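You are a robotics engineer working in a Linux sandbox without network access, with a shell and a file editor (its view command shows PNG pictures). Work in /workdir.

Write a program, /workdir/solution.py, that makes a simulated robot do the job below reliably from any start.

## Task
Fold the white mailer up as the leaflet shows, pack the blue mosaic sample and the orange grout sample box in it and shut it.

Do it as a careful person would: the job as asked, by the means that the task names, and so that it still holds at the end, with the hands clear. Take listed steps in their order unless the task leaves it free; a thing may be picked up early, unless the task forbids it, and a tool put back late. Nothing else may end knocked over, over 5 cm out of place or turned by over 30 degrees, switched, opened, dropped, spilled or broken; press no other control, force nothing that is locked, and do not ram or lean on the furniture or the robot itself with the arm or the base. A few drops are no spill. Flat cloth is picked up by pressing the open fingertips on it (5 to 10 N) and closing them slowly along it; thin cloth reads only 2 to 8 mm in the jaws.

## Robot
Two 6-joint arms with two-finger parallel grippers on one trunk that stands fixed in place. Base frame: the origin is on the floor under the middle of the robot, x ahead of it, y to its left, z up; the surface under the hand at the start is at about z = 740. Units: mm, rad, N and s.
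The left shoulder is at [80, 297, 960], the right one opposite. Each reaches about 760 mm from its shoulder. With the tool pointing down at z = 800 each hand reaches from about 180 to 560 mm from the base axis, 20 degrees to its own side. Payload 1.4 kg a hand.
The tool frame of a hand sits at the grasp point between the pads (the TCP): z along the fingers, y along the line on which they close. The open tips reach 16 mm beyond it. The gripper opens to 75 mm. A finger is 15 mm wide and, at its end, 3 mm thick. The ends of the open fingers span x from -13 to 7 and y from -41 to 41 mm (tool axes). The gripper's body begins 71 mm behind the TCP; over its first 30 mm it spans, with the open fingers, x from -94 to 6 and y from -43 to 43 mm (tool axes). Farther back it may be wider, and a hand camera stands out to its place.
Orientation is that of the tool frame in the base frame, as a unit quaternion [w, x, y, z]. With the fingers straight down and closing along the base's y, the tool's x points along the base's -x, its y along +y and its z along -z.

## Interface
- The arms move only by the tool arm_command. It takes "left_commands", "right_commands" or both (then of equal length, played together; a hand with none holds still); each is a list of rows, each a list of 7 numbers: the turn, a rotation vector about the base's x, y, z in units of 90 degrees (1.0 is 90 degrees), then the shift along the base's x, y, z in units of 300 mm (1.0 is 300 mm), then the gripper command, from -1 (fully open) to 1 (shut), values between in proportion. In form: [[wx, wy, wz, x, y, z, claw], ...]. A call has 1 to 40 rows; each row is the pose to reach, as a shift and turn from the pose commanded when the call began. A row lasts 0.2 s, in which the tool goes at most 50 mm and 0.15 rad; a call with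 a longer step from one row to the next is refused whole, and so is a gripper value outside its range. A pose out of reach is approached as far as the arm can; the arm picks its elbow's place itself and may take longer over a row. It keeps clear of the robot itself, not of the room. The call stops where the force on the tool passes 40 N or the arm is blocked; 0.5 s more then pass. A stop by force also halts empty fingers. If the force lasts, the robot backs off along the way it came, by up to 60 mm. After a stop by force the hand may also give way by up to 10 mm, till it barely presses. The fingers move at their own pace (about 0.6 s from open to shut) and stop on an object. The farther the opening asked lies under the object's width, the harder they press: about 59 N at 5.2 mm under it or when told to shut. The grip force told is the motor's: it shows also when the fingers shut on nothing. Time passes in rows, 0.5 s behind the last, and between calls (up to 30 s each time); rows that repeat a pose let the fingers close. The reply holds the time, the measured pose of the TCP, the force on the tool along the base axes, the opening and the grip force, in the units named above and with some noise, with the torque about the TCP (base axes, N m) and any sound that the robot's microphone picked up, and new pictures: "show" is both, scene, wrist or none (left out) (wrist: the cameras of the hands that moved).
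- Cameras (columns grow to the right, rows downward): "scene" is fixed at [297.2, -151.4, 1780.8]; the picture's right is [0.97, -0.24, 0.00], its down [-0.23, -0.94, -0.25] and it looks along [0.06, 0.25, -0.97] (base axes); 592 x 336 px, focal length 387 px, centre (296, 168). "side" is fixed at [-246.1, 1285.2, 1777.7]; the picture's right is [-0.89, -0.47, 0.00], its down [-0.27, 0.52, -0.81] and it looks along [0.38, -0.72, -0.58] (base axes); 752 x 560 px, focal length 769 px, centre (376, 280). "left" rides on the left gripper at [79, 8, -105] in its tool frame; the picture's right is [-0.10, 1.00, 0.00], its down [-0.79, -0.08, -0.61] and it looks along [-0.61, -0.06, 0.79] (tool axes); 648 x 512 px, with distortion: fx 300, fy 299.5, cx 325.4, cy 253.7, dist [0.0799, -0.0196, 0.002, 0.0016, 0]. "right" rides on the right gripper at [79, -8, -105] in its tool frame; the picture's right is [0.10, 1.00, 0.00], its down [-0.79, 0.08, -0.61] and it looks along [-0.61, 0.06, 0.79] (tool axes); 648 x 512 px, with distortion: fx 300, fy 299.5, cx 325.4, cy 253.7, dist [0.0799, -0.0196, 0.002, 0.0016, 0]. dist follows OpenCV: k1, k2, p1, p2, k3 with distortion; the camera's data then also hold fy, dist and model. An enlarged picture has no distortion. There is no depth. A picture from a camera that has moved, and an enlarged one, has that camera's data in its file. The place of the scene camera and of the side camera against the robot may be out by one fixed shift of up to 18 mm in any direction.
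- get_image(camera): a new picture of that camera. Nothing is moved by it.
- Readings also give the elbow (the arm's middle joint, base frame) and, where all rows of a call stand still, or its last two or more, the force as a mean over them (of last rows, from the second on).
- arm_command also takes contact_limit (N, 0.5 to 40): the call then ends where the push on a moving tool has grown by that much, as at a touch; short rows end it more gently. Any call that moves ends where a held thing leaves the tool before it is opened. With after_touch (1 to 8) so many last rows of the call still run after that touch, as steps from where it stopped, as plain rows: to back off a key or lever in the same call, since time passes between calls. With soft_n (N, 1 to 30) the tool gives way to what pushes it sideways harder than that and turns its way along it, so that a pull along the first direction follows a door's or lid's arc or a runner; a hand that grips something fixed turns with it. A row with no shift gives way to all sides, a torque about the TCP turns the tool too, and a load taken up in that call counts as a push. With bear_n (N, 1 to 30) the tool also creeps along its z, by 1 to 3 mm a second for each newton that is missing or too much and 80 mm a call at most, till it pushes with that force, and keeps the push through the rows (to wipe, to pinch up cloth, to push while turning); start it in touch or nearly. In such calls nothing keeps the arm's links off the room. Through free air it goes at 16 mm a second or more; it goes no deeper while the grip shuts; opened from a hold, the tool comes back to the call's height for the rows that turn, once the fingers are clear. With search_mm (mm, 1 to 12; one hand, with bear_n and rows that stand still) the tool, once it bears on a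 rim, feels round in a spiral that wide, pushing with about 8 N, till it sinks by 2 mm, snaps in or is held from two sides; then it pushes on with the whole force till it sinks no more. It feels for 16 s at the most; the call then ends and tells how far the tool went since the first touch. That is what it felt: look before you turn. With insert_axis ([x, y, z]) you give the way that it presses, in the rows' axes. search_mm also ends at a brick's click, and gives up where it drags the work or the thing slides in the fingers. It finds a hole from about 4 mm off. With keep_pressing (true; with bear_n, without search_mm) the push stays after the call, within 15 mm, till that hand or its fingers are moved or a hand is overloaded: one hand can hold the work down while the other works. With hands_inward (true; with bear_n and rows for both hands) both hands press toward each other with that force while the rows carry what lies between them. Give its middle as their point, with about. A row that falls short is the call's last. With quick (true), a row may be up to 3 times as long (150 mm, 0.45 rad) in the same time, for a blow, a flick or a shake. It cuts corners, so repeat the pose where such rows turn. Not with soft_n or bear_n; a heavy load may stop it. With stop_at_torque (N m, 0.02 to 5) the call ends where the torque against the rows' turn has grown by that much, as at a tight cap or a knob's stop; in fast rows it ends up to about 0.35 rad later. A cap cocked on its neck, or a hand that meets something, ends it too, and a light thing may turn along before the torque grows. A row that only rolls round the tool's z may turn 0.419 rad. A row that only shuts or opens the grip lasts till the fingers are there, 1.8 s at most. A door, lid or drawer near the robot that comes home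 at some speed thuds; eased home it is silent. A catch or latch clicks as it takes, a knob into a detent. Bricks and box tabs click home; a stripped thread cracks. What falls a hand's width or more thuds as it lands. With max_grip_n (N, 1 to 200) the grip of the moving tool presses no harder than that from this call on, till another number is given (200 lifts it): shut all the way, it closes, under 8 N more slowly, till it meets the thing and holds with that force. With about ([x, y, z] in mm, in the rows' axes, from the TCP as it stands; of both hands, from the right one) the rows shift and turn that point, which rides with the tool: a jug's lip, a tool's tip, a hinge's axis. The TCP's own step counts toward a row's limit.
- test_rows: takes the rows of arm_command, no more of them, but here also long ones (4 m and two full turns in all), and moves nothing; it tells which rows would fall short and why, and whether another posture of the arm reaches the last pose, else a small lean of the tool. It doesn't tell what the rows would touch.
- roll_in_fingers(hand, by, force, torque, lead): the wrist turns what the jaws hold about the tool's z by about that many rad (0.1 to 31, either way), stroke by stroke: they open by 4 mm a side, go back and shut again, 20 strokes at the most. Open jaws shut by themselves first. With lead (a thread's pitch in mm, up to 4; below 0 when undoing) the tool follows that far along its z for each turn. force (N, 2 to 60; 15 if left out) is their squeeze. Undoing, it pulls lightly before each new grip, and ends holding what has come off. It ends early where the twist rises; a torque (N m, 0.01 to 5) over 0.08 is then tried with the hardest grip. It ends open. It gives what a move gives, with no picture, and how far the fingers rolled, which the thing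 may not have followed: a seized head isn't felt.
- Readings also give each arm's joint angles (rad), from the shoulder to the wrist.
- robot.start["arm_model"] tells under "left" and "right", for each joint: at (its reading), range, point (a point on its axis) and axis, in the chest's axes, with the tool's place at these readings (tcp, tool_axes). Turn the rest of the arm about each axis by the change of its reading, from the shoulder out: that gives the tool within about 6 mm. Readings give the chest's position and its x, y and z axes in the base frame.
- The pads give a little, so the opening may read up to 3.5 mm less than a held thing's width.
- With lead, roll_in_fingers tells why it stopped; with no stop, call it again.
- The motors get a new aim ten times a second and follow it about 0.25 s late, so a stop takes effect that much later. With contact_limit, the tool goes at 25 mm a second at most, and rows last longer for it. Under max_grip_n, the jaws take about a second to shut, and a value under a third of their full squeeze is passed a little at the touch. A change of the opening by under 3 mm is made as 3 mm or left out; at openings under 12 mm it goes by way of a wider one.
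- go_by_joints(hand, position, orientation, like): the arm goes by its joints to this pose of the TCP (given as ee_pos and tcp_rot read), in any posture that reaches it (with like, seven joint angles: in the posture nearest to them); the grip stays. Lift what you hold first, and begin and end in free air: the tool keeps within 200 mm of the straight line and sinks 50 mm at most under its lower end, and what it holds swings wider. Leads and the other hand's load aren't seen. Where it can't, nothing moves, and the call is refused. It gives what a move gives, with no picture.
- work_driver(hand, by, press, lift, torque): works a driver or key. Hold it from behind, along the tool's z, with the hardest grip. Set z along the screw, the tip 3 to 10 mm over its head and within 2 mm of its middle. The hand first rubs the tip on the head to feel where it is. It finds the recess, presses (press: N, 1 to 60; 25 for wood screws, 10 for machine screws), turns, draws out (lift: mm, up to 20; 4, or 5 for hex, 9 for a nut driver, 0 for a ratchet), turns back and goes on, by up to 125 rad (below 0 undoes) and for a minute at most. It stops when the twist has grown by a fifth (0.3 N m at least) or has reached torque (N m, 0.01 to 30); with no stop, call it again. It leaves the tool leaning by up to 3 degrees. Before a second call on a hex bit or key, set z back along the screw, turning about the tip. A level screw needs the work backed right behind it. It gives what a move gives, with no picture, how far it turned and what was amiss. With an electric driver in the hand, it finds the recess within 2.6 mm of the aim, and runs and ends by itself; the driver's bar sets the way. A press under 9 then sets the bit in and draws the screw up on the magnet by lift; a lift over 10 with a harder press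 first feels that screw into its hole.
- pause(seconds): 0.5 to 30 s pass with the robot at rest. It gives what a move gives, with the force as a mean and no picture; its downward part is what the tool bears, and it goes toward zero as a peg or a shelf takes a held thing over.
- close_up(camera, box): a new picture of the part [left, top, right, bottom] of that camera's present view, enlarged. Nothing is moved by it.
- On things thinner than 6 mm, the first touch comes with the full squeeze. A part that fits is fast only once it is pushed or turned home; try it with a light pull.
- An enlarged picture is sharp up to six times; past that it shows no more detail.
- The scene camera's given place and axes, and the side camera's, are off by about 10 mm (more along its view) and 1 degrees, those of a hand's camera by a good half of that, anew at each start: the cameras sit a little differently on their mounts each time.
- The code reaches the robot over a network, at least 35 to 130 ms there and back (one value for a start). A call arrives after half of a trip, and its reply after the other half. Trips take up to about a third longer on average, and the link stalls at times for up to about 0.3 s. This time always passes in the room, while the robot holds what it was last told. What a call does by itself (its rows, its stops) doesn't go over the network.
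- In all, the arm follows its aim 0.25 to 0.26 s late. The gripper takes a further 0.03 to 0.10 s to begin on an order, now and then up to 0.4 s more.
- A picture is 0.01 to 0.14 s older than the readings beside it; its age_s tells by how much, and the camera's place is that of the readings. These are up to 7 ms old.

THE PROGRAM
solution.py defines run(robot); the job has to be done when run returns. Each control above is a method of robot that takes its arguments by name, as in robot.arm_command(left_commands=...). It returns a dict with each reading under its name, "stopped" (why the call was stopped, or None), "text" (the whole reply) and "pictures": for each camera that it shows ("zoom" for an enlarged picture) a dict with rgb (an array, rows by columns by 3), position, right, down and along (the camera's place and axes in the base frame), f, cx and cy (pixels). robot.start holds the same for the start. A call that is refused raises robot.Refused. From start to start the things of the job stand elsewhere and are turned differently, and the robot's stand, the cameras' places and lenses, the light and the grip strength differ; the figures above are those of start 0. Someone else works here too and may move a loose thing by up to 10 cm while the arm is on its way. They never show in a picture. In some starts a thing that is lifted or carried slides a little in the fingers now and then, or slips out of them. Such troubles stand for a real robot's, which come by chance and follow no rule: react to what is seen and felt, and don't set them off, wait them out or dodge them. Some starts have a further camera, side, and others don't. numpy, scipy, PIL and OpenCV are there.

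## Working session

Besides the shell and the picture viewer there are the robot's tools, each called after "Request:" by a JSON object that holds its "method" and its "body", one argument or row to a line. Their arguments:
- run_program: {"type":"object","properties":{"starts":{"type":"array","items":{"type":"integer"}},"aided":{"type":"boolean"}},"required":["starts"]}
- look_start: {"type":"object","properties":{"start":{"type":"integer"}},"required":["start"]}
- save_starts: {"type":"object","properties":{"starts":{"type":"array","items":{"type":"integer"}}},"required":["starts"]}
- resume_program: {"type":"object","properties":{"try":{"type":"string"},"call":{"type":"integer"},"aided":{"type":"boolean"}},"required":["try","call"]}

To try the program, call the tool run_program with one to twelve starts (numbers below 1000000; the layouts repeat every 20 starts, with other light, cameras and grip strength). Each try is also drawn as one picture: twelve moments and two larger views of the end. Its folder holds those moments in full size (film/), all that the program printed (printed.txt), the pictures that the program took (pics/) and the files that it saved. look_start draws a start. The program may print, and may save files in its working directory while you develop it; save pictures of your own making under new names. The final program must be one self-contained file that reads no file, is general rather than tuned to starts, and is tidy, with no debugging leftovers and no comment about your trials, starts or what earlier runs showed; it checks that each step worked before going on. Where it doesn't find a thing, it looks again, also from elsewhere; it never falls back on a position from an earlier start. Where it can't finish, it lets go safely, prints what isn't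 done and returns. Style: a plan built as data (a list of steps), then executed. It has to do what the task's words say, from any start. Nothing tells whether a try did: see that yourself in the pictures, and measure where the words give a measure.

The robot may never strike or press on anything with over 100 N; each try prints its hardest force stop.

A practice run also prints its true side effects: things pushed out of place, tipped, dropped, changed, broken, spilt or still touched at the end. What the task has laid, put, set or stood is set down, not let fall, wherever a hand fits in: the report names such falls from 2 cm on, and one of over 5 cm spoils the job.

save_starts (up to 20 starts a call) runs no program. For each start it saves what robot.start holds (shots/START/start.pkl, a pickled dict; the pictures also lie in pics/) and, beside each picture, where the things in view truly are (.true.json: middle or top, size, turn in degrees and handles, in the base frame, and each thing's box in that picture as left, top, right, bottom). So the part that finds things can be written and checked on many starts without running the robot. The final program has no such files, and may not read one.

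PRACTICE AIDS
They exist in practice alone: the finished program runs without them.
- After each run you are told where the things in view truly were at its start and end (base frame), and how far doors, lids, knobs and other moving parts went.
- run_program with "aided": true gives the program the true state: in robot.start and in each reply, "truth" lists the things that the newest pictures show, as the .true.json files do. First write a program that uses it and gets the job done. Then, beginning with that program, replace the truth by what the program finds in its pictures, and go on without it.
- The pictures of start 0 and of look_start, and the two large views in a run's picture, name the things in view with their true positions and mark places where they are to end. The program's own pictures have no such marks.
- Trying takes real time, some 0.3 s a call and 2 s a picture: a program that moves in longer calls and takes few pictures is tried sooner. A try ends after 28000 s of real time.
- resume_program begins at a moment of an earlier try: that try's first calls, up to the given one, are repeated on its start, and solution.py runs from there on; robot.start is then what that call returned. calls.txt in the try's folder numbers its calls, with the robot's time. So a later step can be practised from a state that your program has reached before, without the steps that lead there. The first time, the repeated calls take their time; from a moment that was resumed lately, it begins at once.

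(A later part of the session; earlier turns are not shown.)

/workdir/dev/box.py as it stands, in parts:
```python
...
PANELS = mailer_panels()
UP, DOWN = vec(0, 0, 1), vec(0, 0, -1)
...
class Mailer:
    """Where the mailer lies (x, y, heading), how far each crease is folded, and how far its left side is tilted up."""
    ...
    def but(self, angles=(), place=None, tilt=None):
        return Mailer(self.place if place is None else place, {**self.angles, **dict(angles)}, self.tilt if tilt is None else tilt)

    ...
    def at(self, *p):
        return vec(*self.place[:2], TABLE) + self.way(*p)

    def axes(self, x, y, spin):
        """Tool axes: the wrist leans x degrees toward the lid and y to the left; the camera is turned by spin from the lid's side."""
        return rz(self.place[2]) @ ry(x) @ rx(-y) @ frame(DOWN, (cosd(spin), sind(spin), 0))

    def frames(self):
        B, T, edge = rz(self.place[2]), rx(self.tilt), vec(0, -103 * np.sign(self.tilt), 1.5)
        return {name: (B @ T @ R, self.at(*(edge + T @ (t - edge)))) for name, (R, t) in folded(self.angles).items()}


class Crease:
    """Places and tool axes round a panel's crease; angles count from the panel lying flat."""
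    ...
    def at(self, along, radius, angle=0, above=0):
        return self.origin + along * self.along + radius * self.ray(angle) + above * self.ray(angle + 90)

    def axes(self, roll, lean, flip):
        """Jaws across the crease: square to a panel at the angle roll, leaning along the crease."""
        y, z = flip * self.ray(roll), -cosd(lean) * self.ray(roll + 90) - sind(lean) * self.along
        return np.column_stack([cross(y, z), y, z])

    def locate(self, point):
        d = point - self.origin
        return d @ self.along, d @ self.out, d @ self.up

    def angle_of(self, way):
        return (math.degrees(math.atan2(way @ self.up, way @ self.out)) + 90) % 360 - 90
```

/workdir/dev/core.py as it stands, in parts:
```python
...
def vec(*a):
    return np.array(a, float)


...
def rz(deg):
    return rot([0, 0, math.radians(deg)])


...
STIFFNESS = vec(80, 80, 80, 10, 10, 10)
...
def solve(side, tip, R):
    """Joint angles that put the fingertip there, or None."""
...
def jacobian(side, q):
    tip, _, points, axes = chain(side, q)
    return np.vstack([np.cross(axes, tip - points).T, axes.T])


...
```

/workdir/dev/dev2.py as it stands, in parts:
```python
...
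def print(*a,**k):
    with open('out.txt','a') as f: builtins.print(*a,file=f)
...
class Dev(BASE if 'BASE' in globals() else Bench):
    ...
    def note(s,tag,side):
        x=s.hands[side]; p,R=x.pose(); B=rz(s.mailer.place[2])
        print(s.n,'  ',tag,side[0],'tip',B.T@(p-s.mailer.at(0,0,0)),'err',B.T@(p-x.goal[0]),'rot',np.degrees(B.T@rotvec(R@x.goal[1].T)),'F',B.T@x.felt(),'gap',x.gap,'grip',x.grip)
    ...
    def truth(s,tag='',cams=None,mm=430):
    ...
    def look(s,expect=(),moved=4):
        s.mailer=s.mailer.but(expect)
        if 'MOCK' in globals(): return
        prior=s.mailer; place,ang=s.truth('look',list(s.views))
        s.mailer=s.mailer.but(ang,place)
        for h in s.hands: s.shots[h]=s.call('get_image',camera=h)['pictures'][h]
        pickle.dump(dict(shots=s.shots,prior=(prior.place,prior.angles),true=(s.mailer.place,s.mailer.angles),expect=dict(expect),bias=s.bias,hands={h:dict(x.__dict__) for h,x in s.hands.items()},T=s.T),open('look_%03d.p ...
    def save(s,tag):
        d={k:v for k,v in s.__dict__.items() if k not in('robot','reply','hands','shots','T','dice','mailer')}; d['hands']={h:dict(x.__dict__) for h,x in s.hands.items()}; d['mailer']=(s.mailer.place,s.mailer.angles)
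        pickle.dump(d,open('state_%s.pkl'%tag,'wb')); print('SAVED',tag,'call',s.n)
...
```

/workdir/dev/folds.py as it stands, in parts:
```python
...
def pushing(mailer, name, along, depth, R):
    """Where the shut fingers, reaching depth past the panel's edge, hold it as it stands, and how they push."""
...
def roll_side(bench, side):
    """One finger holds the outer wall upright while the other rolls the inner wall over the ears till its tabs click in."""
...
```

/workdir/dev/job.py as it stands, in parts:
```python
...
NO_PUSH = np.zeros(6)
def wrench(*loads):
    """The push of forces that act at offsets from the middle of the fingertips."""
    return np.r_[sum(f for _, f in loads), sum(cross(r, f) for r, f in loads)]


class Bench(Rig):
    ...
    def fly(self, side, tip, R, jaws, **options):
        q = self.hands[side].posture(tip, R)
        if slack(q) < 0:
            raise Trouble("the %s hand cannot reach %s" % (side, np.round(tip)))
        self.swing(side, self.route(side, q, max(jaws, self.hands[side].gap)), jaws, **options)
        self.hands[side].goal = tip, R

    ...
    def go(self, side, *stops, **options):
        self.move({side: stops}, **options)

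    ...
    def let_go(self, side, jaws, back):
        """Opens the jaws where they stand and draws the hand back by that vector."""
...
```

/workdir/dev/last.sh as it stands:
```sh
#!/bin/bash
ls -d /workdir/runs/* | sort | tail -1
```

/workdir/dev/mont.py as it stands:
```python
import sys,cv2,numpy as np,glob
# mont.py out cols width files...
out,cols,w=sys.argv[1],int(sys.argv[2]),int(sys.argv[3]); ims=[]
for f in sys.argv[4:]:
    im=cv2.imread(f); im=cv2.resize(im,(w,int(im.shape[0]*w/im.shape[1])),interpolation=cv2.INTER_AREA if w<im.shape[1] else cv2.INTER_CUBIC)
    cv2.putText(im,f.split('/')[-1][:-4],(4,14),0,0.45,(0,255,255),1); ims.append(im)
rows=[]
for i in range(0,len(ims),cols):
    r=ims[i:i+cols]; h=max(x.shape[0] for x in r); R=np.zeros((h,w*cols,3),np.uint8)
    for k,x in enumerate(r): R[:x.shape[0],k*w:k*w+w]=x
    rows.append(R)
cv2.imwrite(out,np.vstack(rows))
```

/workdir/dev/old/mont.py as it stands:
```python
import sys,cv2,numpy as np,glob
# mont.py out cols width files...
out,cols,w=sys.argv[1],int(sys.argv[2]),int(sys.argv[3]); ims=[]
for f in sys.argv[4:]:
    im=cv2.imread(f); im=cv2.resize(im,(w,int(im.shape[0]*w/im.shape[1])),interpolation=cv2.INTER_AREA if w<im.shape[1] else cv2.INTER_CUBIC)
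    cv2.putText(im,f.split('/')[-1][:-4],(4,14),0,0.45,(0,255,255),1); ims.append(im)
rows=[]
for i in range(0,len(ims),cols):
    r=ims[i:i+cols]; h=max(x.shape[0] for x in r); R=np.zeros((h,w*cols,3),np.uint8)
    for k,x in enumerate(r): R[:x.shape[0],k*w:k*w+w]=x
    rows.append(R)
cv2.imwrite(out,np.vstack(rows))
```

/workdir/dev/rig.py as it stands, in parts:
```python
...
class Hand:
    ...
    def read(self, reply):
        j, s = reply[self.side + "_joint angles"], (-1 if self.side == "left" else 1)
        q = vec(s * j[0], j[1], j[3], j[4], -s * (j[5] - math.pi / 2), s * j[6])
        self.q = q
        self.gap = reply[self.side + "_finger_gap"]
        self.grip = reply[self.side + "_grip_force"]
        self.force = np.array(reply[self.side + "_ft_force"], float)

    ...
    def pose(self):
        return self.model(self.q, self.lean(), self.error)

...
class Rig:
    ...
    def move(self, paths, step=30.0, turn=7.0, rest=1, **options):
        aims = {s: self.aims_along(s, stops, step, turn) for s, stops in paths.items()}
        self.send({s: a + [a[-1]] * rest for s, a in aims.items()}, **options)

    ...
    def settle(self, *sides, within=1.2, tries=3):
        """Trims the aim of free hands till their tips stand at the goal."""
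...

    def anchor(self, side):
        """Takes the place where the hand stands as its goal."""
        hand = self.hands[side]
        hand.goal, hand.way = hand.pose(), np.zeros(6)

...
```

View /tmp/a.png

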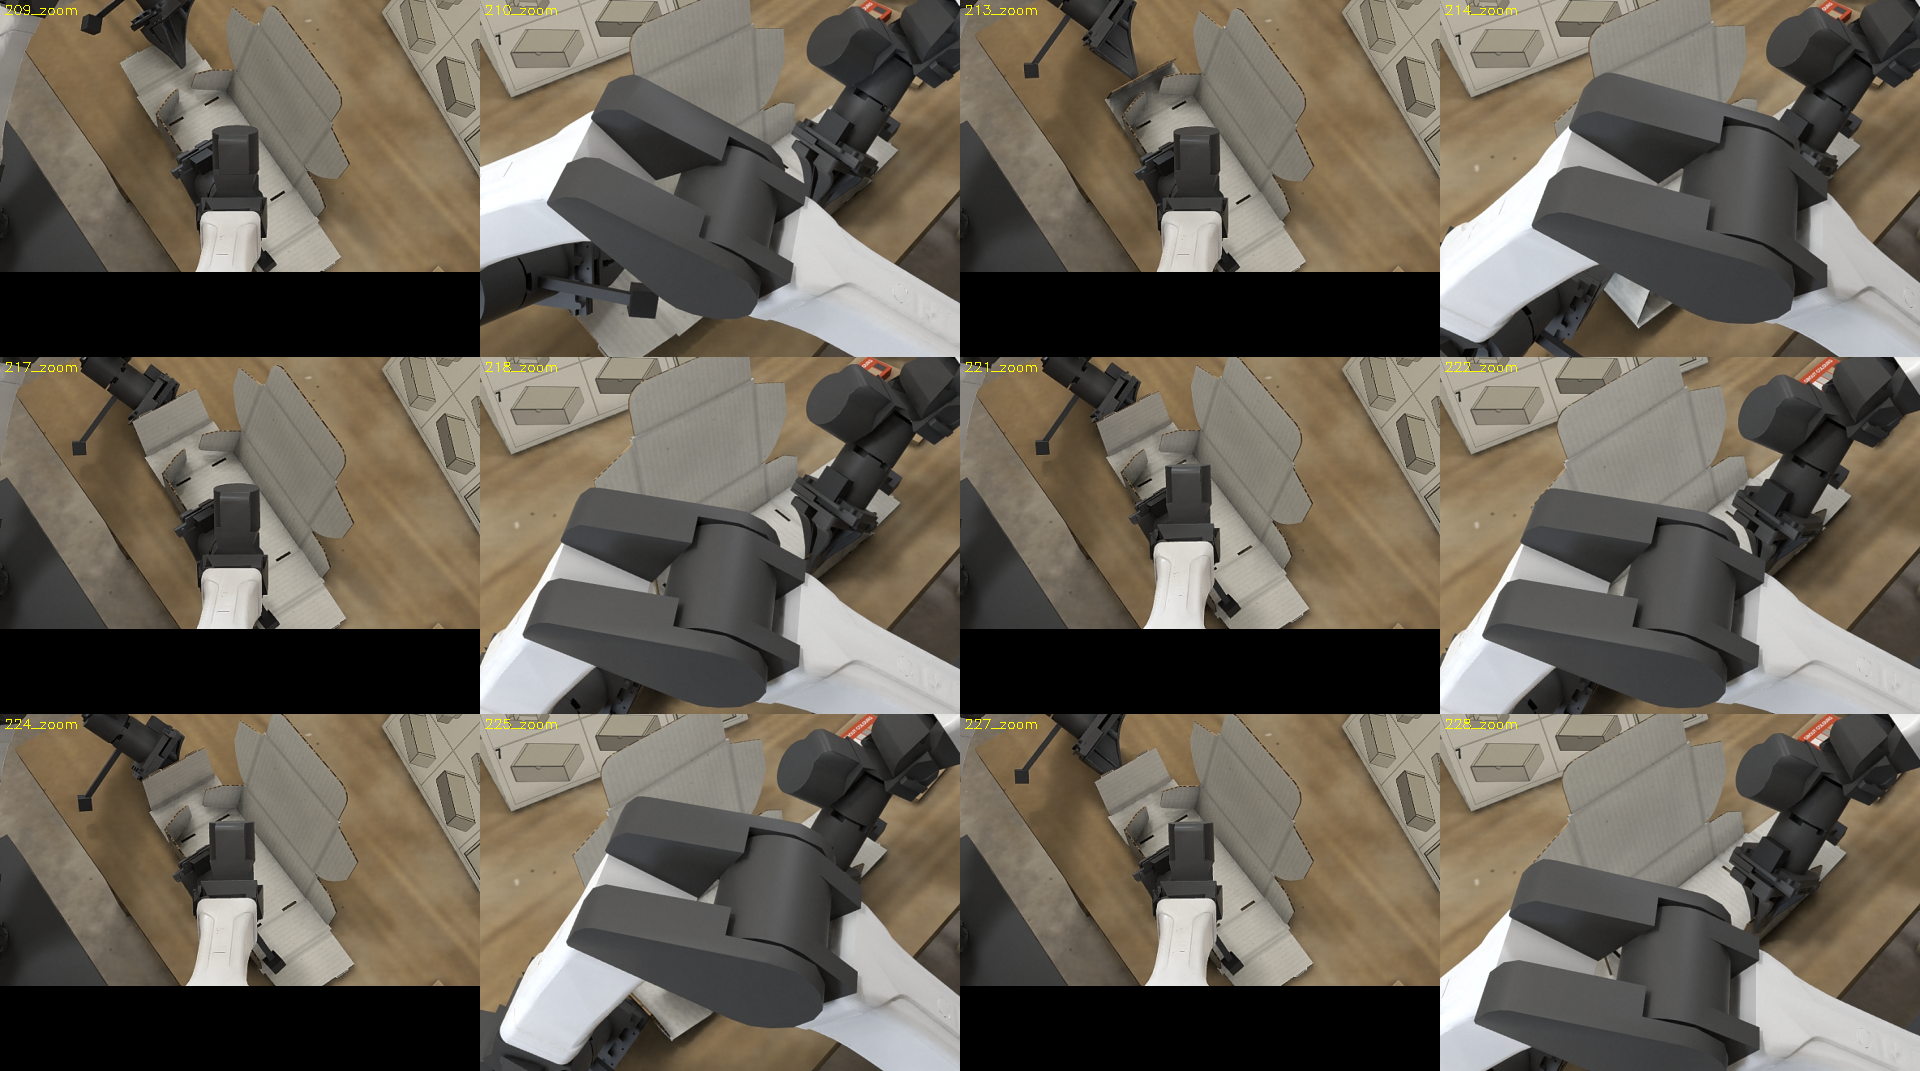

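```bash
cd /workdir/dev
python3 - <<'E'
import re
s=open('rig.py').read()
s=s.replace('''    def anchor(self, side):''','''    def track(self, side, stops, most=8.0, **options):
        """Goes through the stops one by one, and pushes harder, by most newtons at most, where the tip falls behind."""
        hand, extra = self.hands[side], np.zeros(6)
        for tip, R, jaws, push in stops:
            self.move({side: [(tip, R, jaws, np.r_[push, 0, 0, 0][:6] + extra)]}, **{"rest": 0, **options})
            J = jacobian(side, hand.q)[:3]
            extra[:3] += np.linalg.solve(J / STIFFNESS @ J.T / 1000 + 0.8 * np.eye(3), hand.goal[0] - hand.pose()[0])
            extra *= most / max(most, np.linalg.norm(extra))
            self.note("track %s" % np.round(extra[:3], 1), side)

    def anchor(self, side):''')
open('rig.py','w').write(s)
s=open('job.py').read()
s+='''
    def carry(self, side, name):
        """Notes how the hand holds a wall, so that its readings tell where the mailer is."""
        (tip, R), (F, t) = self.hands[side].pose(), self.mailer.frames()[name]
        self.held = side, name, R.T @ F, R.T @ (t - tip)

    def feel(self):
        """Updates the mailer's place from the hand that holds it."""
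        side, name, F, t = self.held
        tip, R = self.hands[side].pose()
        F, t, hinge = R @ F, tip + R @ t, vec(*PANELS[name][1], 1.5)
        heading = math.degrees(math.atan2(-F[0, 1], F[1, 1]))
        place = vec(*(F @ hinge + t - rz(heading) @ hinge)[:2], heading)
        self.mailer = self.mailer.but({name: Crease(Mailer(place), name).angle_of(F @ vec(*PANELS[name][2], 0))}, place)
        return self.mailer
'''
open('job.py','w').write(s)
E
cat > x2.py <<'E'
def wall_stop(g, mailer, press):
    side,name,F0,t0=g.held; F,t=mailer.frames()[name]; R=F@F0.T; tip=t-R@t0
    cr=Crease(mailer,name); along=cr.locate(tip)[0]
    return tip,R,None,wrench((cr.at(along,0)-tip,press*DOWN))
def fl(g,tag):
    m=g.feel(); print('     felt',m.place,'F=%.0f'%m.angles['front']); g.truth(tag,['scene'])
def exp(g):
    side='left'; s=1; g.carry('right','front')
    holder, flat = g.hands['right'], g.mailer
    outer, top, inner = side + " outer", side + " top", side + " inner"
    tilted, crease = flat.but({'front':72},tilt=8 * s), Crease(flat, outer)
    R = crease.axes(-56, -25, 1)
    g.go('right',wall_stop(g,flat,0),wall_stop(g,tilted,0),step=5,turn=2); g.settle('right'); fl(g,'tilted')
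    flat=g.mailer; tilted=flat.but(tilt=8); crease=Crease(flat,outer); R = crease.axes(-56, -25, 1)
    curl = [tilted.but({top: a, inner: 10}) for a in np.linspace(-5, 112, 9)]
    stops=[(t,R,0,f) for t,f in [pushing(m, inner, 0, 24, R) for m in curl]]
    g.fly(side, crease.at(0, 155, 0, 35), R, 0)
    g.go(side, (crease.at(0, 145, 0, 9),), (crease.at(0, 112, 0, 9),), *stops, step=12)
    g.note("curled", side); fl(g,'curled')
    flat=g.mailer; crease=Crease(flat,outer)
    g.go(side, (crease.at(0, 90, 0, 60), None, None, NO_PUSH), (crease.at(0, 85, 0, 9),), (crease.at(0, 44, 0, 9),), step=15)
    g.settle(side, within=2); g.note("under", side)
    flat=g.feel().but({'front':70})
    g.move({'right': [wall_stop(g,flat,0),wall_stop(g,flat,12)], side: [(None, None, None, 1.5*UP)]}, step=5, turn=2)
    g.note('pin','right'); fl(g,'flat'); g.save('h0')
    flat=g.mailer; crease=Crease(flat,outer); R = crease.axes(-56, -25, 1)
    for a in (25,35,45,55,65,75,85,90):
        t,f=pushing(g.feel().but({top:60,outer:a}),outer,0,20,R); g.go(side,(t,R,0,1.7*f),step=10,rest=0); g.note('rise %d'%a,side); fl(g,'')
    g.save('h1')
    g.go('right',wall_stop(g,g.feel().but({'front':92}),12),step=5,turn=3); g.note('up','right'); fl(g,'up')
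    crease=Crease(g.mailer,outer)
    g.go(side, (crease.at(0, 80, 0, 45), None, None, NO_PUSH), step=15); g.look(); g.save('h')
    roll_side(g,'left'); g.save('i')
    g.go('left',(None,None,None,18*DOWN),rest=3); g.note('drag','left'); g.truth()
    g.go('left',(None,None,0,18*DOWN),rest=3,max_grip_n=45); g.note('hard','left'); g.truth()
    g.let_go('left',40,UP*80); g.look()
E
./mk2.sh x2.py ../runs/045_start3/state_g.pkl; cat mk2.sh dry2.py; python3 dry2.py -v 3 | tail -40
```

```text
#!/bin/bash
# mk2.sh exp.py [state.pkl]
cd /workdir/dev; cat core.py vis.py rig.py calib.py box.py job.py folds.py dev2.py $1 > /workdir/solution.py
if [ -n "$2" ]; then python3 -c "
import sys,base64,zlib,pickle
b=open('$2','rb').read(); print('resume at call',pickle.loads(b)['n'],file=sys.stderr); print('STATE=%r'%base64.b64encode(zlib.compress(b)))" >> /workdir/solution.py; fi
python3 -m py_compile /workdir/solution.py
# dry run of solution.py on an ideal robot. dry2.py [-v] [-d] [layout numbers]  (-d draws /tmp/m.png at each note)
import sys,os,importlib.util,numpy as np,time,pickle,json,glob
os.makedirs('/tmp/dry',exist_ok=True); os.chdir('/tmp/dry')
sp=importlib.util.spec_from_file_location('solution','/workdir/solution.py'); S=importlib.util.module_from_spec(sp); sp.loader.exec_module(S); S.MOCK=True
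exec(open('/workdir/dev/draw.py').read(),S.__dict__)
class Fake:
    start={}
    def __getattr__(s,n): return lambda **k: {'text':'','stopped':None,'pictures':{}}
class Any(float):
    __lt__=__gt__=__le__=__ge__=lambda s,o: s.ok
def send(g,aims,**o):
    g.n+=1; n=max(map(len,aims.values())); last={s:h.aim for s,h in g.hands.items()}; wp=wh=99; g.secs=getattr(g,'secs',0)+.6
    for k in range(n):
        nxt={s:(aims[s][min(k,len(aims[s])-1)][0] if s in aims else last[s]) for s in last}
        g.secs+=.2*max(S.rows_between(s,last[s],nxt[s]) for s in aims)
        m=1+int(max(np.abs(nxt[s]-last[s]).max() for s in last)/0.08)
        for t in np.arange(1,m+1)/m:
            B={s:S.arm_balls(s,last[s]+t*(nxt[s]-last[s]),g.hands[s].gap) for s in last}; a,b=B.values()
            wp=min(wp,min((S.block_distance(B[s][:,:3],(-100,-450,795),(160,450,860))-B[s][:,3]).min() for s in aims))
            wh=min(wh,(S.cdist(a[:,:3],b[:,:3])-a[:,None,3]-b[None,:,3]).min())
        last=nxt
    if wp<15 or wh<12: S.print('!! call',g.n,'platform %.0f hands %.0f'%(wp,wh))
    for s,a in aims.items():
        h=g.hands[s]; h.aim,h.jaws=a[-1]; h.gap=max(h.jaws,0); h.q=h.posture(*h.goal); h.aim=h.q.copy(); h.grip=12
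        if h.jaws<=0:
            who=[f.function for f in __import__('inspect').stack(0)]; h.gap=next((v for k,v in S.MOCKGAP.items() if k in who),0); h.grip=50
def touch(g,side,way,far,*a,**k):
    h=g.hands[side]; g.move({side:[(h.goal[0]+way*min(far,6),None)]}); return True
S.Rig.send=send; S.Rig.touch=touch
if not hasattr(S,'MOCKGAP'): S.MOCKGAP={}
S.MOCKGAP={'raise_wall':55,'take_wall':2.5,'turn_wall':2.5,'pin':2.5,'hold_back':2.5,'roll_side':9,'pack':48,'shift':9,'hold_side':9,'bend':2.5,**S.MOCKGAP}
ims=[]; note=S.Dev.note
def note2(g,tag,side):
    if '-v' in sys.argv: note(g,tag,side)
    if '-d' in sys.argv: ims.append(S.draw(g.mailer.place,g.mailer.angles,{s:(h.q,h.gap) for s,h in g.hands.items()},*getattr(S,'VIEW',(150,28)),size=380,text=tag))
S.Dev.note=note2
for n in [int(a) for a in sys.argv[1:] if a[0]!='-'] or [3]:
    if os.path.exists('out.txt'): os.remove('out.txt')
    F=Fake(); F.start=pickle.load(open(f'/workdir/shots/{n}/start.pkl','rb'))
    F.start['truth']=[t for f in glob.glob(f'/workdir/shots/{n}/pics/*.true.json') for t in json.load(open(f))['things']]
    t=time.time(); S.run(F); o=open('out.txt').read() if os.path.exists('out.txt') else ''
    if '-v' in sys.argv: print(o)
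    else:
        ch=[l.split() for l in o.split('\n') if l.startswith('   choose')]
        print(n,'%.0fs'%(time.time()-t),' '.join(c[2]+(':'+''.join(c[3:5])[2:9].strip("',(") if int(c[2])<8 else '') for c in ch),[l for l in o.split('\n') if l.startswith('!!') or 'Error' in l or 'Trouble:' in l])
if ims: S.sheet(ims[-20:],5 if len(ims)>8 else 4)
     felt [406.5 235.5  -0.6] F=72
176    curled l tip [ -0.  138.8  75.8] err [-0. -0.  0.] rot [-0.  0.  0.] F [-0.1 -0.1 -0. ] gap 0 grip 50
     felt [406.5 235.5  -0.6] F=72
177    under l tip [ -0.  147.   10.5] err [-0. -0.  0.] rot [-0.  0.  0.] F [-0.1 -0.1 -0. ] gap 0 grip 50
178    pin r tip [-75.9 -29.7  30.8] err [0. 0. 0.] rot [ 0. -0. -0.] F [ 0.1  0.2 -0.4] gap 0 grip 50
     felt [406.5 235.5  -0.6] F=70
SAVED h0 call 178
179    rise 25 l tip [ -0.  148.8   9. ] err [-0. -0.  0.] rot [-0.  0.  0.] F [-0.1 -0.1 -0. ] gap 0 grip 50
     felt [406.5 235.5  -0.6] F=70
180    rise 35 l tip [ -0.1 143.5  18.6] err [-0.1 -0.   0. ] rot [-0.  0.  0.] F [-0.1 -0.1 -0. ] gap 0 grip 50
     felt [406.5 235.5  -0.6] F=70
181    rise 45 l tip [ -0.1 137.4  27.9] err [-0.1 -0.   0. ] rot [-0.  0.  0.] F [-0.1 -0.1 -0. ] gap 0 grip 50
     felt [406.5 235.5  -0.6] F=70
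182    rise 55 l tip [ -0.1 131.6  34. ] err [-0.1 -0.   0. ] rot [-0.  0.  0.] F [-0.1 -0.1 -0. ] gap 0 grip 50
     felt [406.5 235.5  -0.6] F=70
183    rise 65 l tip [ -0.1 125.5  38.5] err [-0.1 -0.   0. ] rot [-0.  0.  0.] F [-0.1 -0.1 -0. ] gap 0 grip 50
     felt [406.5 235.5  -0.6] F=70
184    rise 75 l tip [ -0.1 118.6  41.8] err [-0.1 -0.   0. ] rot [-0.  0.  0.] F [-0.1 -0.1 -0. ] gap 0 grip 50
     felt [406.5 235.5  -0.6] F=70
185    rise 85 l tip [ -0.1 111.2  43.9] err [-0.1 -0.   0. ] rot [-0.  0. -0.] F [-0.1 -0.  -0.1] gap 0 grip 50
     felt [406.5 235.5  -0.6] F=70
186    rise 90 l tip [ -0.1 107.4  44.5] err [-0.1 -0.   0. ] rot [-0.  0. -0.] F [-0.1 -0.  -0.1] gap 0 grip 50
     felt [406.5 235.5  -0.6] F=70
SAVED h1 call 186
187    up r tip [-64.  -29.6  33.1] err [0.1 0.1 0.1] rot [ 0. -0. -0.] F [-0.1  0.  -0.1] gap 0 grip 50
     felt [406.6 235.6  -0.7] F=92
SAVED h call 188
   choose left 23 ('other arm', (-24, 1))
190    roll -48 54 l tip [ -0.1 124.9  58.6] err [-0.1 -0.   0. ] rot [-0.  0. -0.] F [-0.1 -0.1 -0.1] gap 54.0 grip 12
191    roll -48 54 l tip [-0.1 86.9 57.6] err [-0.1 -0.   0. ] rot [-0.  0. -0.] F [-0.1 -0.  -0.1] gap 54.0 grip 12
192    roll -30 54 l tip [-0.1 81.1 51. ] err [-0.1 -0.1 -0. ] rot [-0.  0. -0.] F [-0.1 -0.  -0.2] gap 54.0 grip 12
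193    roll -15 50 l tip [-0.2 80.3 43.9] err [-0.2 -0.  -0. ] rot [-0.  0. -0.] F [ 0.  -0.  -0.4] gap 50.0 grip 12
194    roll 0 42 l tip [-0.2 83.5 37.4] err [-0.2 -0.  -0.1] rot [-0.  0. -0.] F [ 0.1  0.  -0.5] gap 42.0 grip 12
195    roll 0 30 l tip [-0.2 89.5 37.4] err [-0.2 -0.  -0.1] rot [-0.  0. -0.] F [ 0.1  0.  -0.5] gap 30.0 grip 12
196    roll 0 19 l tip [-0.2 95.  37.4] err [-0.2 -0.  -0.1] rot [-0.  0. -0.] F [ 0.1  0.  -0.5] gap 19.0 grip 12
197    closed l tip [-0.2 99.5 37.4] err [-0.2 -0.  -0.1] rot [-0.  0. -0.] F [ 0.1  0.  -0.5] gap 9 grip 50
SAVED i call 197
198    drag l tip [-0.2 99.5 37.4] err [-0.2 -0.  -0.1] rot [-0.  0. -0.] F [ 0.1  0.  -0.5] gap 0 grip 50
199    hard l tip [-0.2 99.5 37.4] err [-0.2 -0.  -0.1] rot [-0.  0. -0.] F [ 0.1  0.  -0.5] gap 0 grip 50
resume at call 173
```

Request:
{"method": "resume_program", "body": {
  "try": "045_start3",
  "call": 173,
  "aided": true
}}

```text
start 3: the program ran to its end; ended at 335 s after 74 calls; force stops 0; side effects: sample mailer front is still touched; picture: runs/046_start3/film.png
truly, at the start (base frame, mm): white mailer middle [397.0, 145.0, 741.0], turned -91.0 degrees; blue mosaic sample middle [439.0, -185.0, 760.0], turned -83.0 degrees; white mailer inside top [401.0, 145.0, 743.0], turned -91.0 degrees; orange grout sample box middle [528.0, -176.0, 761.0], turned -88.0 degrees; white mailer front wall middle [302.0, 147.0, 741.0], turned to 0.0 degrees (shut 90.0, open 0.0); white mailer left front ear middle [305.0, 275.0, 741.0], turned to -0.0 degrees (shut 90.0, open 0.0); white mailer left outer wall middle [400.0, 280.0, 741.0], turned to 0.0 degrees (shut 90.0, open 0.0); white mailer left wall top middle [400.0, 314.0, 741.0], turned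 to 0.0 degrees (shut 90.0, open 0.0); white mailer back wall middle [493.0, 143.0, 741.0], turned to -0.0 degrees (shut 90.0, open 0.0); white mailer left back ear middle [494.0, 271.0, 741.0], turned to 0.0 degrees (shut 90.0, open 0.0); white mailer right front ear middle [300.0, 18.0, 741.0], turned to -0.0 degrees (shut 90.0, open 0.0); white mailer left inner wall middle [401.0, 349.0, 741.0], turned to 0.0 degrees (shut 90.0, open 0.0); white mailer right outer wall middle [394.0, 10.0, 741.0], turned to 0.0 degrees (shut 90.0, open 0.0); blue work shorts middle [514.0, -368.0, 772.0], its own corners (two of the hem, then the upper outer ends) [[554.0, -320.0, 741.0], [444.0, -340.0, 741.0], [427.0, -317.0, 766.0], [557.0, -277.0, 745.0]], the middle of its top edge [429.0, -360.0, 785.0], 20% lying open; white mailer right wall top middle [393.0, -25.0, 741.0], turned to 0.0 degrees (shut 90.0, open 0.0); white mailer right back ear middle [489.0, 14.0, 741.0], turned to 0.0 degrees (shut 90.0, open 0.0)
truly, at the end (base frame, mm): white mailer middle [416.0, 203.0, 741.0], turned -96.0 degrees; blue mosaic sample middle [439.0, -185.0, 760.0], turned -83.0 degrees; white mailer inside top [420.0, 203.0, 743.0], turned -96.0 degrees; orange grout sample box middle [528.0, -176.0, 761.0], turned -88.0 degrees; white mailer front wall middle [353.0, 209.0, 773.0], turned to 92.1 degrees (shut 90.0, open 0.0); white mailer left inner wall middle [429.0, 331.0, 821.0], turned to 60.5 degrees (shut 90.0, open 0.0); white mailer right front ear middle [341.0, 81.0, 772.0], turned to 1.4 degrees (shut 90.0, open 0.0); white mailer left wall top middle [431.0, 348.0, 793.0], turned to 16.4 degrees (shut 90.0, open 0.0); white mailer left lid wing middle [533.0,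 307.0, 861.0], turned to 0.1 degrees (shut 90.0, open 0.0); white mailer right outer wall middle [402.0, 69.0, 742.0], turned to 0.5 degrees (shut 90.0, open 0.0); white mailer left back ear middle [475.0, 306.0, 779.0], turned to 71.6 degrees (shut 90.0, open 0.0); white mailer left front ear middle [392.0, 306.0, 771.0], turned to 89.3 degrees (shut 90.0, open 0.0); white mailer left outer wall middle [428.0, 326.0, 766.0], turned to 49.6 degrees (shut 90.0, open 0.0); white mailer back wall middle [490.0, 195.0, 771.0], turned to 70.7 degrees (shut 90.0, open 0.0); white mailer lid middle [521.0, 192.0, 860.0], turned to 0.1 degrees (shut 90.0, open 0.0); white mailer right wall top middle [398.0, 34.0, 742.0], turned to 1.2 degrees (shut 90.0, open 0.0)
truly, parts that move: white mailer front wall turns from 90 (shut) to 0 (open) degrees: 0 at the start, 0 to 92.1 on the way, 92.1 at the end; white mailer left front ear turns from 90 (shut) to 0 (open) degrees: -0 at the start, -0 to 112.4 on the way, 89.3 at the end; white mailer left outer wall turns from 90 (shut) to 0 (open) degrees: 0 at the start, -1.8 to 91.5 on the way, 49.6 at the end; white mailer left wall top turns from 90 (shut) to 0 (open) degrees: 0 at the start, -0.9 to 38.8 on the way, 16.4 at the end; white mailer back wall turns from 90 (shut) to 0 (open) degrees: -0 at the start, -0.2 to 139.9 on the way, 70.7 at the end; white mailer left back ear turns from 90 (shut) to 0 (open) degrees: 0 at the start, -9.5 to 111.8 on the way, 71.6 at the end; white mailer right front ear turns from 90 (shut) to 0 (open) degrees: -0 at the start, -0 to 2.9 on the way, 1.4 at the end; white mailer left inner wall turns from 90 (shut) to 0 (open) degrees: 0 at the start, -0.7 to 104.9 on the way, 60.5 at the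 end
```

```bash
cd /workdir; cat $(dev/last.sh)/out.txt | cut -c1-170
```

```text
     felt [406.9 236.9  -0.3] F=71
178 t=0 tilted box [408.5 236.4  -0.6] off (array([ 1.5, -0.5, -0.3]), 761.0, 7) B=75 F=71 LBE=63 LFE=63 RT=4
180    curled l tip [  4.8 150.1  73.7] err [ 4.8 11.2 -2.1] rot [ 1.8 -1.6  0.6] F [ 1.  -4.5 -2. ] gap 0.0 grip 42.0
     felt [410.6 228.7  -0.8] F=72
181 t=0 curled box [411.5 228.4  -0.8] off (array([ 0.9, -0.3, -0. ]), 755.0, 5) B=72 F=72 LBE=64 LFE=63 LI=6 LO=37 LT=7 RT=3
185    under l tip [  6.6 151.7  12.4] err [6.6 4.7 1.9] rot [ 1.  -1.7  0.2] F [-1.5 -7.3 -4.9] gap 0.0 grip 41.9
186    pin r tip [-76.5 -29.2  31.3] err [-0.6  0.5  0.5] rot [-0.2 -0.1 -0.1] F [ -0.2   0.1 -13.1] gap 2.2 grip 59.3
     felt [409.8 217.4  -1. ] F=70
187 t=0 flat box [411.5 215.4  -2.2] off (array([ 1.7, -2. , -1.1]), 742.0, 0) B=72 F=70 LBE=62 LFE=63 LI=16 LO=15 LT=25
SAVED h0 call 187
188    rise 25 l tip [  5.2 159.4  25.6] err [ 5.2 10.5 16.6] rot [-1.6 -0.8  2.6] F [ 2.8 -8.1 -3.4] gap 0.0 grip 41.9
     felt [410.4 217.1  -1.3] F=70
189 t=0  box [411.5 215.4  -2.1] off (array([ 1. , -1.7, -0.8]), 742.0, 0) B=72 F=70 LBE=62 LFE=63 LI=10 LO=25 LT=19
190    rise 35 l tip [  6.9 150.6  37.5] err [ 6.9  7.  18.9] rot [-1.6 -0.6  2.1] F [ 2.5 -6.9 -2.2] gap 0.0 grip 42.2
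     felt [410.2 215.   -1.9] F=70
191 t=0  box [412.5 213.4  -2.9] off (array([ 2.3, -1.6, -1. ]), 741.0, 0) B=71 F=70 LBE=64 LFE=63 LI=6 LO=37 LT=11
192    rise 45 l tip [  6.2 145.3  46.6] err [ 6.2  7.8 18.8] rot [-2.  -0.9  2.2] F [ 3.  -8.3 -3.3] gap 0.0 grip 41.8
     felt [410.1 214.8  -1.9] F=70
193 t=0  box [412.5 213.4  -2.9] off (array([ 2.4, -1.4, -1. ]), 741.0, 0) B=67 F=70 LBE=68 LFE=70 LO=48 LT=4
194    rise 55 l tip [  3.2 126.2  47.5] err [ 3.2 -5.5 13.6] rot [-2.3 -0.3  0.4] F [ 0.2 -3.5 -0.3] gap 0.0 grip 41.5
     felt [410.4 215.6  -1.9] F=70
195 t=0  box [412.5 213.4  -2.9] off (array([ 2. , -2.2, -1. ]), 742.0, 0) B=66 F=70 LBE=79 LFE=80 LI=3 LO=67 LT=8
196    rise 65 l tip [  1.  119.6  46.1] err [ 1.  -6.   7.7] rot [-2.5  0.1  0.4] F [ 0.1 -4.  -0.6] gap 0.0 grip 42.0
     felt [410.2 215.1  -1.9] F=70
197 t=0  box [412.5 213.4  -2.9] off (array([ 2.3, -1.7, -1. ]), 742.0, 0) B=66 F=70 LBE=82 LFE=82 LI=3 LO=73 LT=8
198    rise 75 l tip [  0.6 112.3  47.3] err [ 0.6 -6.4  5.5] rot [-2.1 -0.2 -0.3] F [ 0.2 -3.7 -0.6] gap 0.0 grip 41.6
     felt [410.2 215.1  -1.9] F=70
199 t=0  box [412.5 213.4  -2.9] off (array([ 2.3, -1.7, -1. ]), 742.0, 0) B=66 F=70 LBE=86 LFE=87 LI=3 LO=83 LT=8
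200    rise 85 l tip [ -0.7 105.6  47.9] err [-0.7 -5.7  3.9] rot [-1.9  0.4 -0.3] F [ 0.7 -4.1 -1.3] gap 0.0 grip 42.2
     felt [410.6 214.8  -2. ] F=70
201 t=0  box [412.5 213.4  -2.9] off (array([ 1.8, -1.4, -0.9]), 742.0, 0) B=66 F=70 LBE=91 LFE=91 LI=3 LO=90 LT=8
202    rise 90 l tip [ -0.5 105.2  47.4] err [-0.5 -2.3  2.9] rot [-1.5 -0.1  0.1] F [ 0.8 -5.6 -2.3] gap 0.0 grip 41.9
     felt [410.6 214.8  -2. ] F=70
203 t=0  box [412.5 213.4  -2.9] off (array([ 1.8, -1.4, -0.9]), 741.0, 0) B=66 F=70 LBE=93 LFE=93 LI=3 LO=92 LT=8
SAVED h1 call 203
204    up r tip [-63.4 -31.3  32.3] err [ 0.7 -1.6 -0.8] rot [-0.4 -0.2 -0.5] F [-0.7 -1.3 -9.8] gap 2.1 grip 59.1
     felt [411.6 212.4  -2.5] F=92
205 t=0 up box [412.5 213.4  -2.9] off (array([ 0.9,  1.1, -0.4]), 741.0, 0) B=66 F=92 LBE=91 LFE=90 LI=3 LO=90 LT=8
208 t=0 look box [412.5 213.4  -2.9] off (array([ 0.9,  1.1, -0.4]), 741.0, 0) B=66 F=92 LBE=66 LFE=88 LI=3 LO=47 LT=8
SAVED h call 210
   choose left 25 ('other arm', (-24, 1))
212    roll -48 54 l tip [  0.6 124.9  58.3] err [ 0.6 -0.1 -0.3] rot [-0.4 -0.3 -0. ] F [ 0.7 -2.  -0.7] gap 54.1 grip 0.1
214 t=0 roll box [412.5 213.4  -2.9] off (array([0., 0., 0.]), 741.0, 0) B=66 F=92 LBE=89 LFE=90 LI=4 LO=89 LT=10
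215    roll -48 54 l tip [ 5.5 86.5 68. ] err [ 5.5 -0.4 10.5] rot [-1.4 -1.7  0.3] F [ 0.5 -6.5 -4. ] gap 54.2 grip 0.4
217 t=0 roll box [413.5 210.4  -3.5] off (array([ 1. , -3. , -0.6]), 741.0, 0) B=66 F=92 LBE=97 LFE=90 LI=25 LO=90 LT=39
218    roll -30 54 l tip [ 6.3 80.  62.4] err [ 6.3 -1.1 11.4] rot [-1.8 -1.7  0.3] F [ 2.1 -6.9 -7.3] gap 54.4 grip 1.0
220 t=0 roll box [413.5 210.4  -3.5] off (array([ 1. , -3. , -0.6]), 741.0, 0) B=66 F=92 LBE=95 LFE=90 LI=60 LO=90 LT=28
221    roll -15 50 l tip [ 7.7 77.1 59.8] err [ 7.7 -3.2 15.8] rot [-2.6 -2.   0.3] F [  4.6  -6.4 -13. ] gap 51.5 grip 2.1
223 t=0 roll box [413.5 210.4  -3.4] off (array([ 1. , -3. , -0.6]), 741.0, 0) B=67 F=92 LBE=92 LFE=90 LI=84 LO=90 LT=16
224    roll 0 42 l tip [ 7.1 78.  61.7] err [ 7.1 -5.5 24.2] rot [-3.7 -2.2  0.1] F [  8.1  -3.7 -19. ] gap 45.4 grip 21.6
226 t=0 roll box [413.5 210.4  -3.6] off (array([ 1. , -3. , -0.7]), 741.0, 0) B=67 F=92 LBE=90 LFE=90 LI=99 LO=90 LT=6
227    roll 0 30 l tip [11.1 79.4 62.5] err [ 11.1 -10.1  25. ] rot [-5.1 -3.   0.4] F [  8.1  -3.  -20.3] gap 39.7 grip 38.9
229 t=0 roll box [416.5 208.4  -4.7] off (array([ 4. , -5. , -1.8]), 741.0, 0) B=68 F=92 LBE=90 LFE=90 LI=102 LO=90 LT=4
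230    roll 0 19 l tip [11.8 81.8 63.3] err [ 11.8 -13.2  25.8] rot [-5.5 -3.2  0.4] F [  7.8  -1.6 -19.9] gap 34.6 grip 38.6
232 t=0 roll box [416.5 208.4  -4.6] off (array([ 4. , -5. , -1.8]), 741.0, 0) B=68 F=92 LBE=90 LFE=90 LI=103 LO=90 LT=4
233    closed l tip [11.8 83.6 63.3] err [ 11.8 -15.9  25.8] rot [-5.3 -3.2  0.5] F [  7.5   2.6 -22. ] gap 33.6 grip 16.7
235 t=0 closed box [416.5 208.4  -4.7] off (array([ 4. , -5. , -1.8]), 741.0, 0) B=69 F=92 LBE=90 LFE=90 LI=102 LO=90 LT=7
SAVED i call 235
236    drag l tip [ 9.4 82.4 57.7] err [  9.4 -17.1  20.2] rot [-4.7 -2.5  0. ] F [  6.    2.2 -33.4] gap 33.4 grip 15.9
238 t=0  box [416.5 208.4  -4.8] off (array([ 4. , -5. , -1.9]), 741.0, 0) B=70 F=92 LBE=90 LFE=90 LI=102 LO=90 LT=8
239    hard l tip [ 9.1 84.5 57.2] err [  9.1 -15.   19.7] rot [-4.5 -2.3  0.1] F [  5.7   2.5 -32.5] gap 31.0 grip 33.7
241 t=0  box [416.5 208.4  -4.8] off (array([ 4. , -5. , -1.9]), 741.0, 0) B=70 F=92 LBE=90 LFE=90 LI=105 LO=90 LT=7
245 t=0 look box [416.5 208.4  -4.8] off (array([ 4. , -5. , -1.9]), 741.0, 0) B=71 F=92 LBE=72 LFE=89 LI=60 LO=50 LT=16
```

```bash
cd /workdir/runs/046_start3/pics; ls *.png | tail -32 | tr '\n' ' '; python3 ../../../dev/mont.py /tmp/a.png 3 640 $(ls *.png | tail -9)
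```

```text
231_zoom.png 233_zoom.png 236_zoom.png 238_zoom.png 240_zoom.png 241_zoom.png 242_left.png 243_right.png 246_zoom.png 247_zoom.png 249_zoom.png 250_zoom.png 252_zoom.png 253_zoom.png 255_zoom.png 256_zoom.png 259_zoom.png 260_zoom.png 262_zoom.png 263_zoom.png 265_zoom.png 266_zoom.png 268_zoom.png 269_zoom.png 271_zoom.png 272_zoom.png 274_zoom.png 275_zoom.png 278_zoom.png 279_zoom.png 280_left.png 281_right.png 
```

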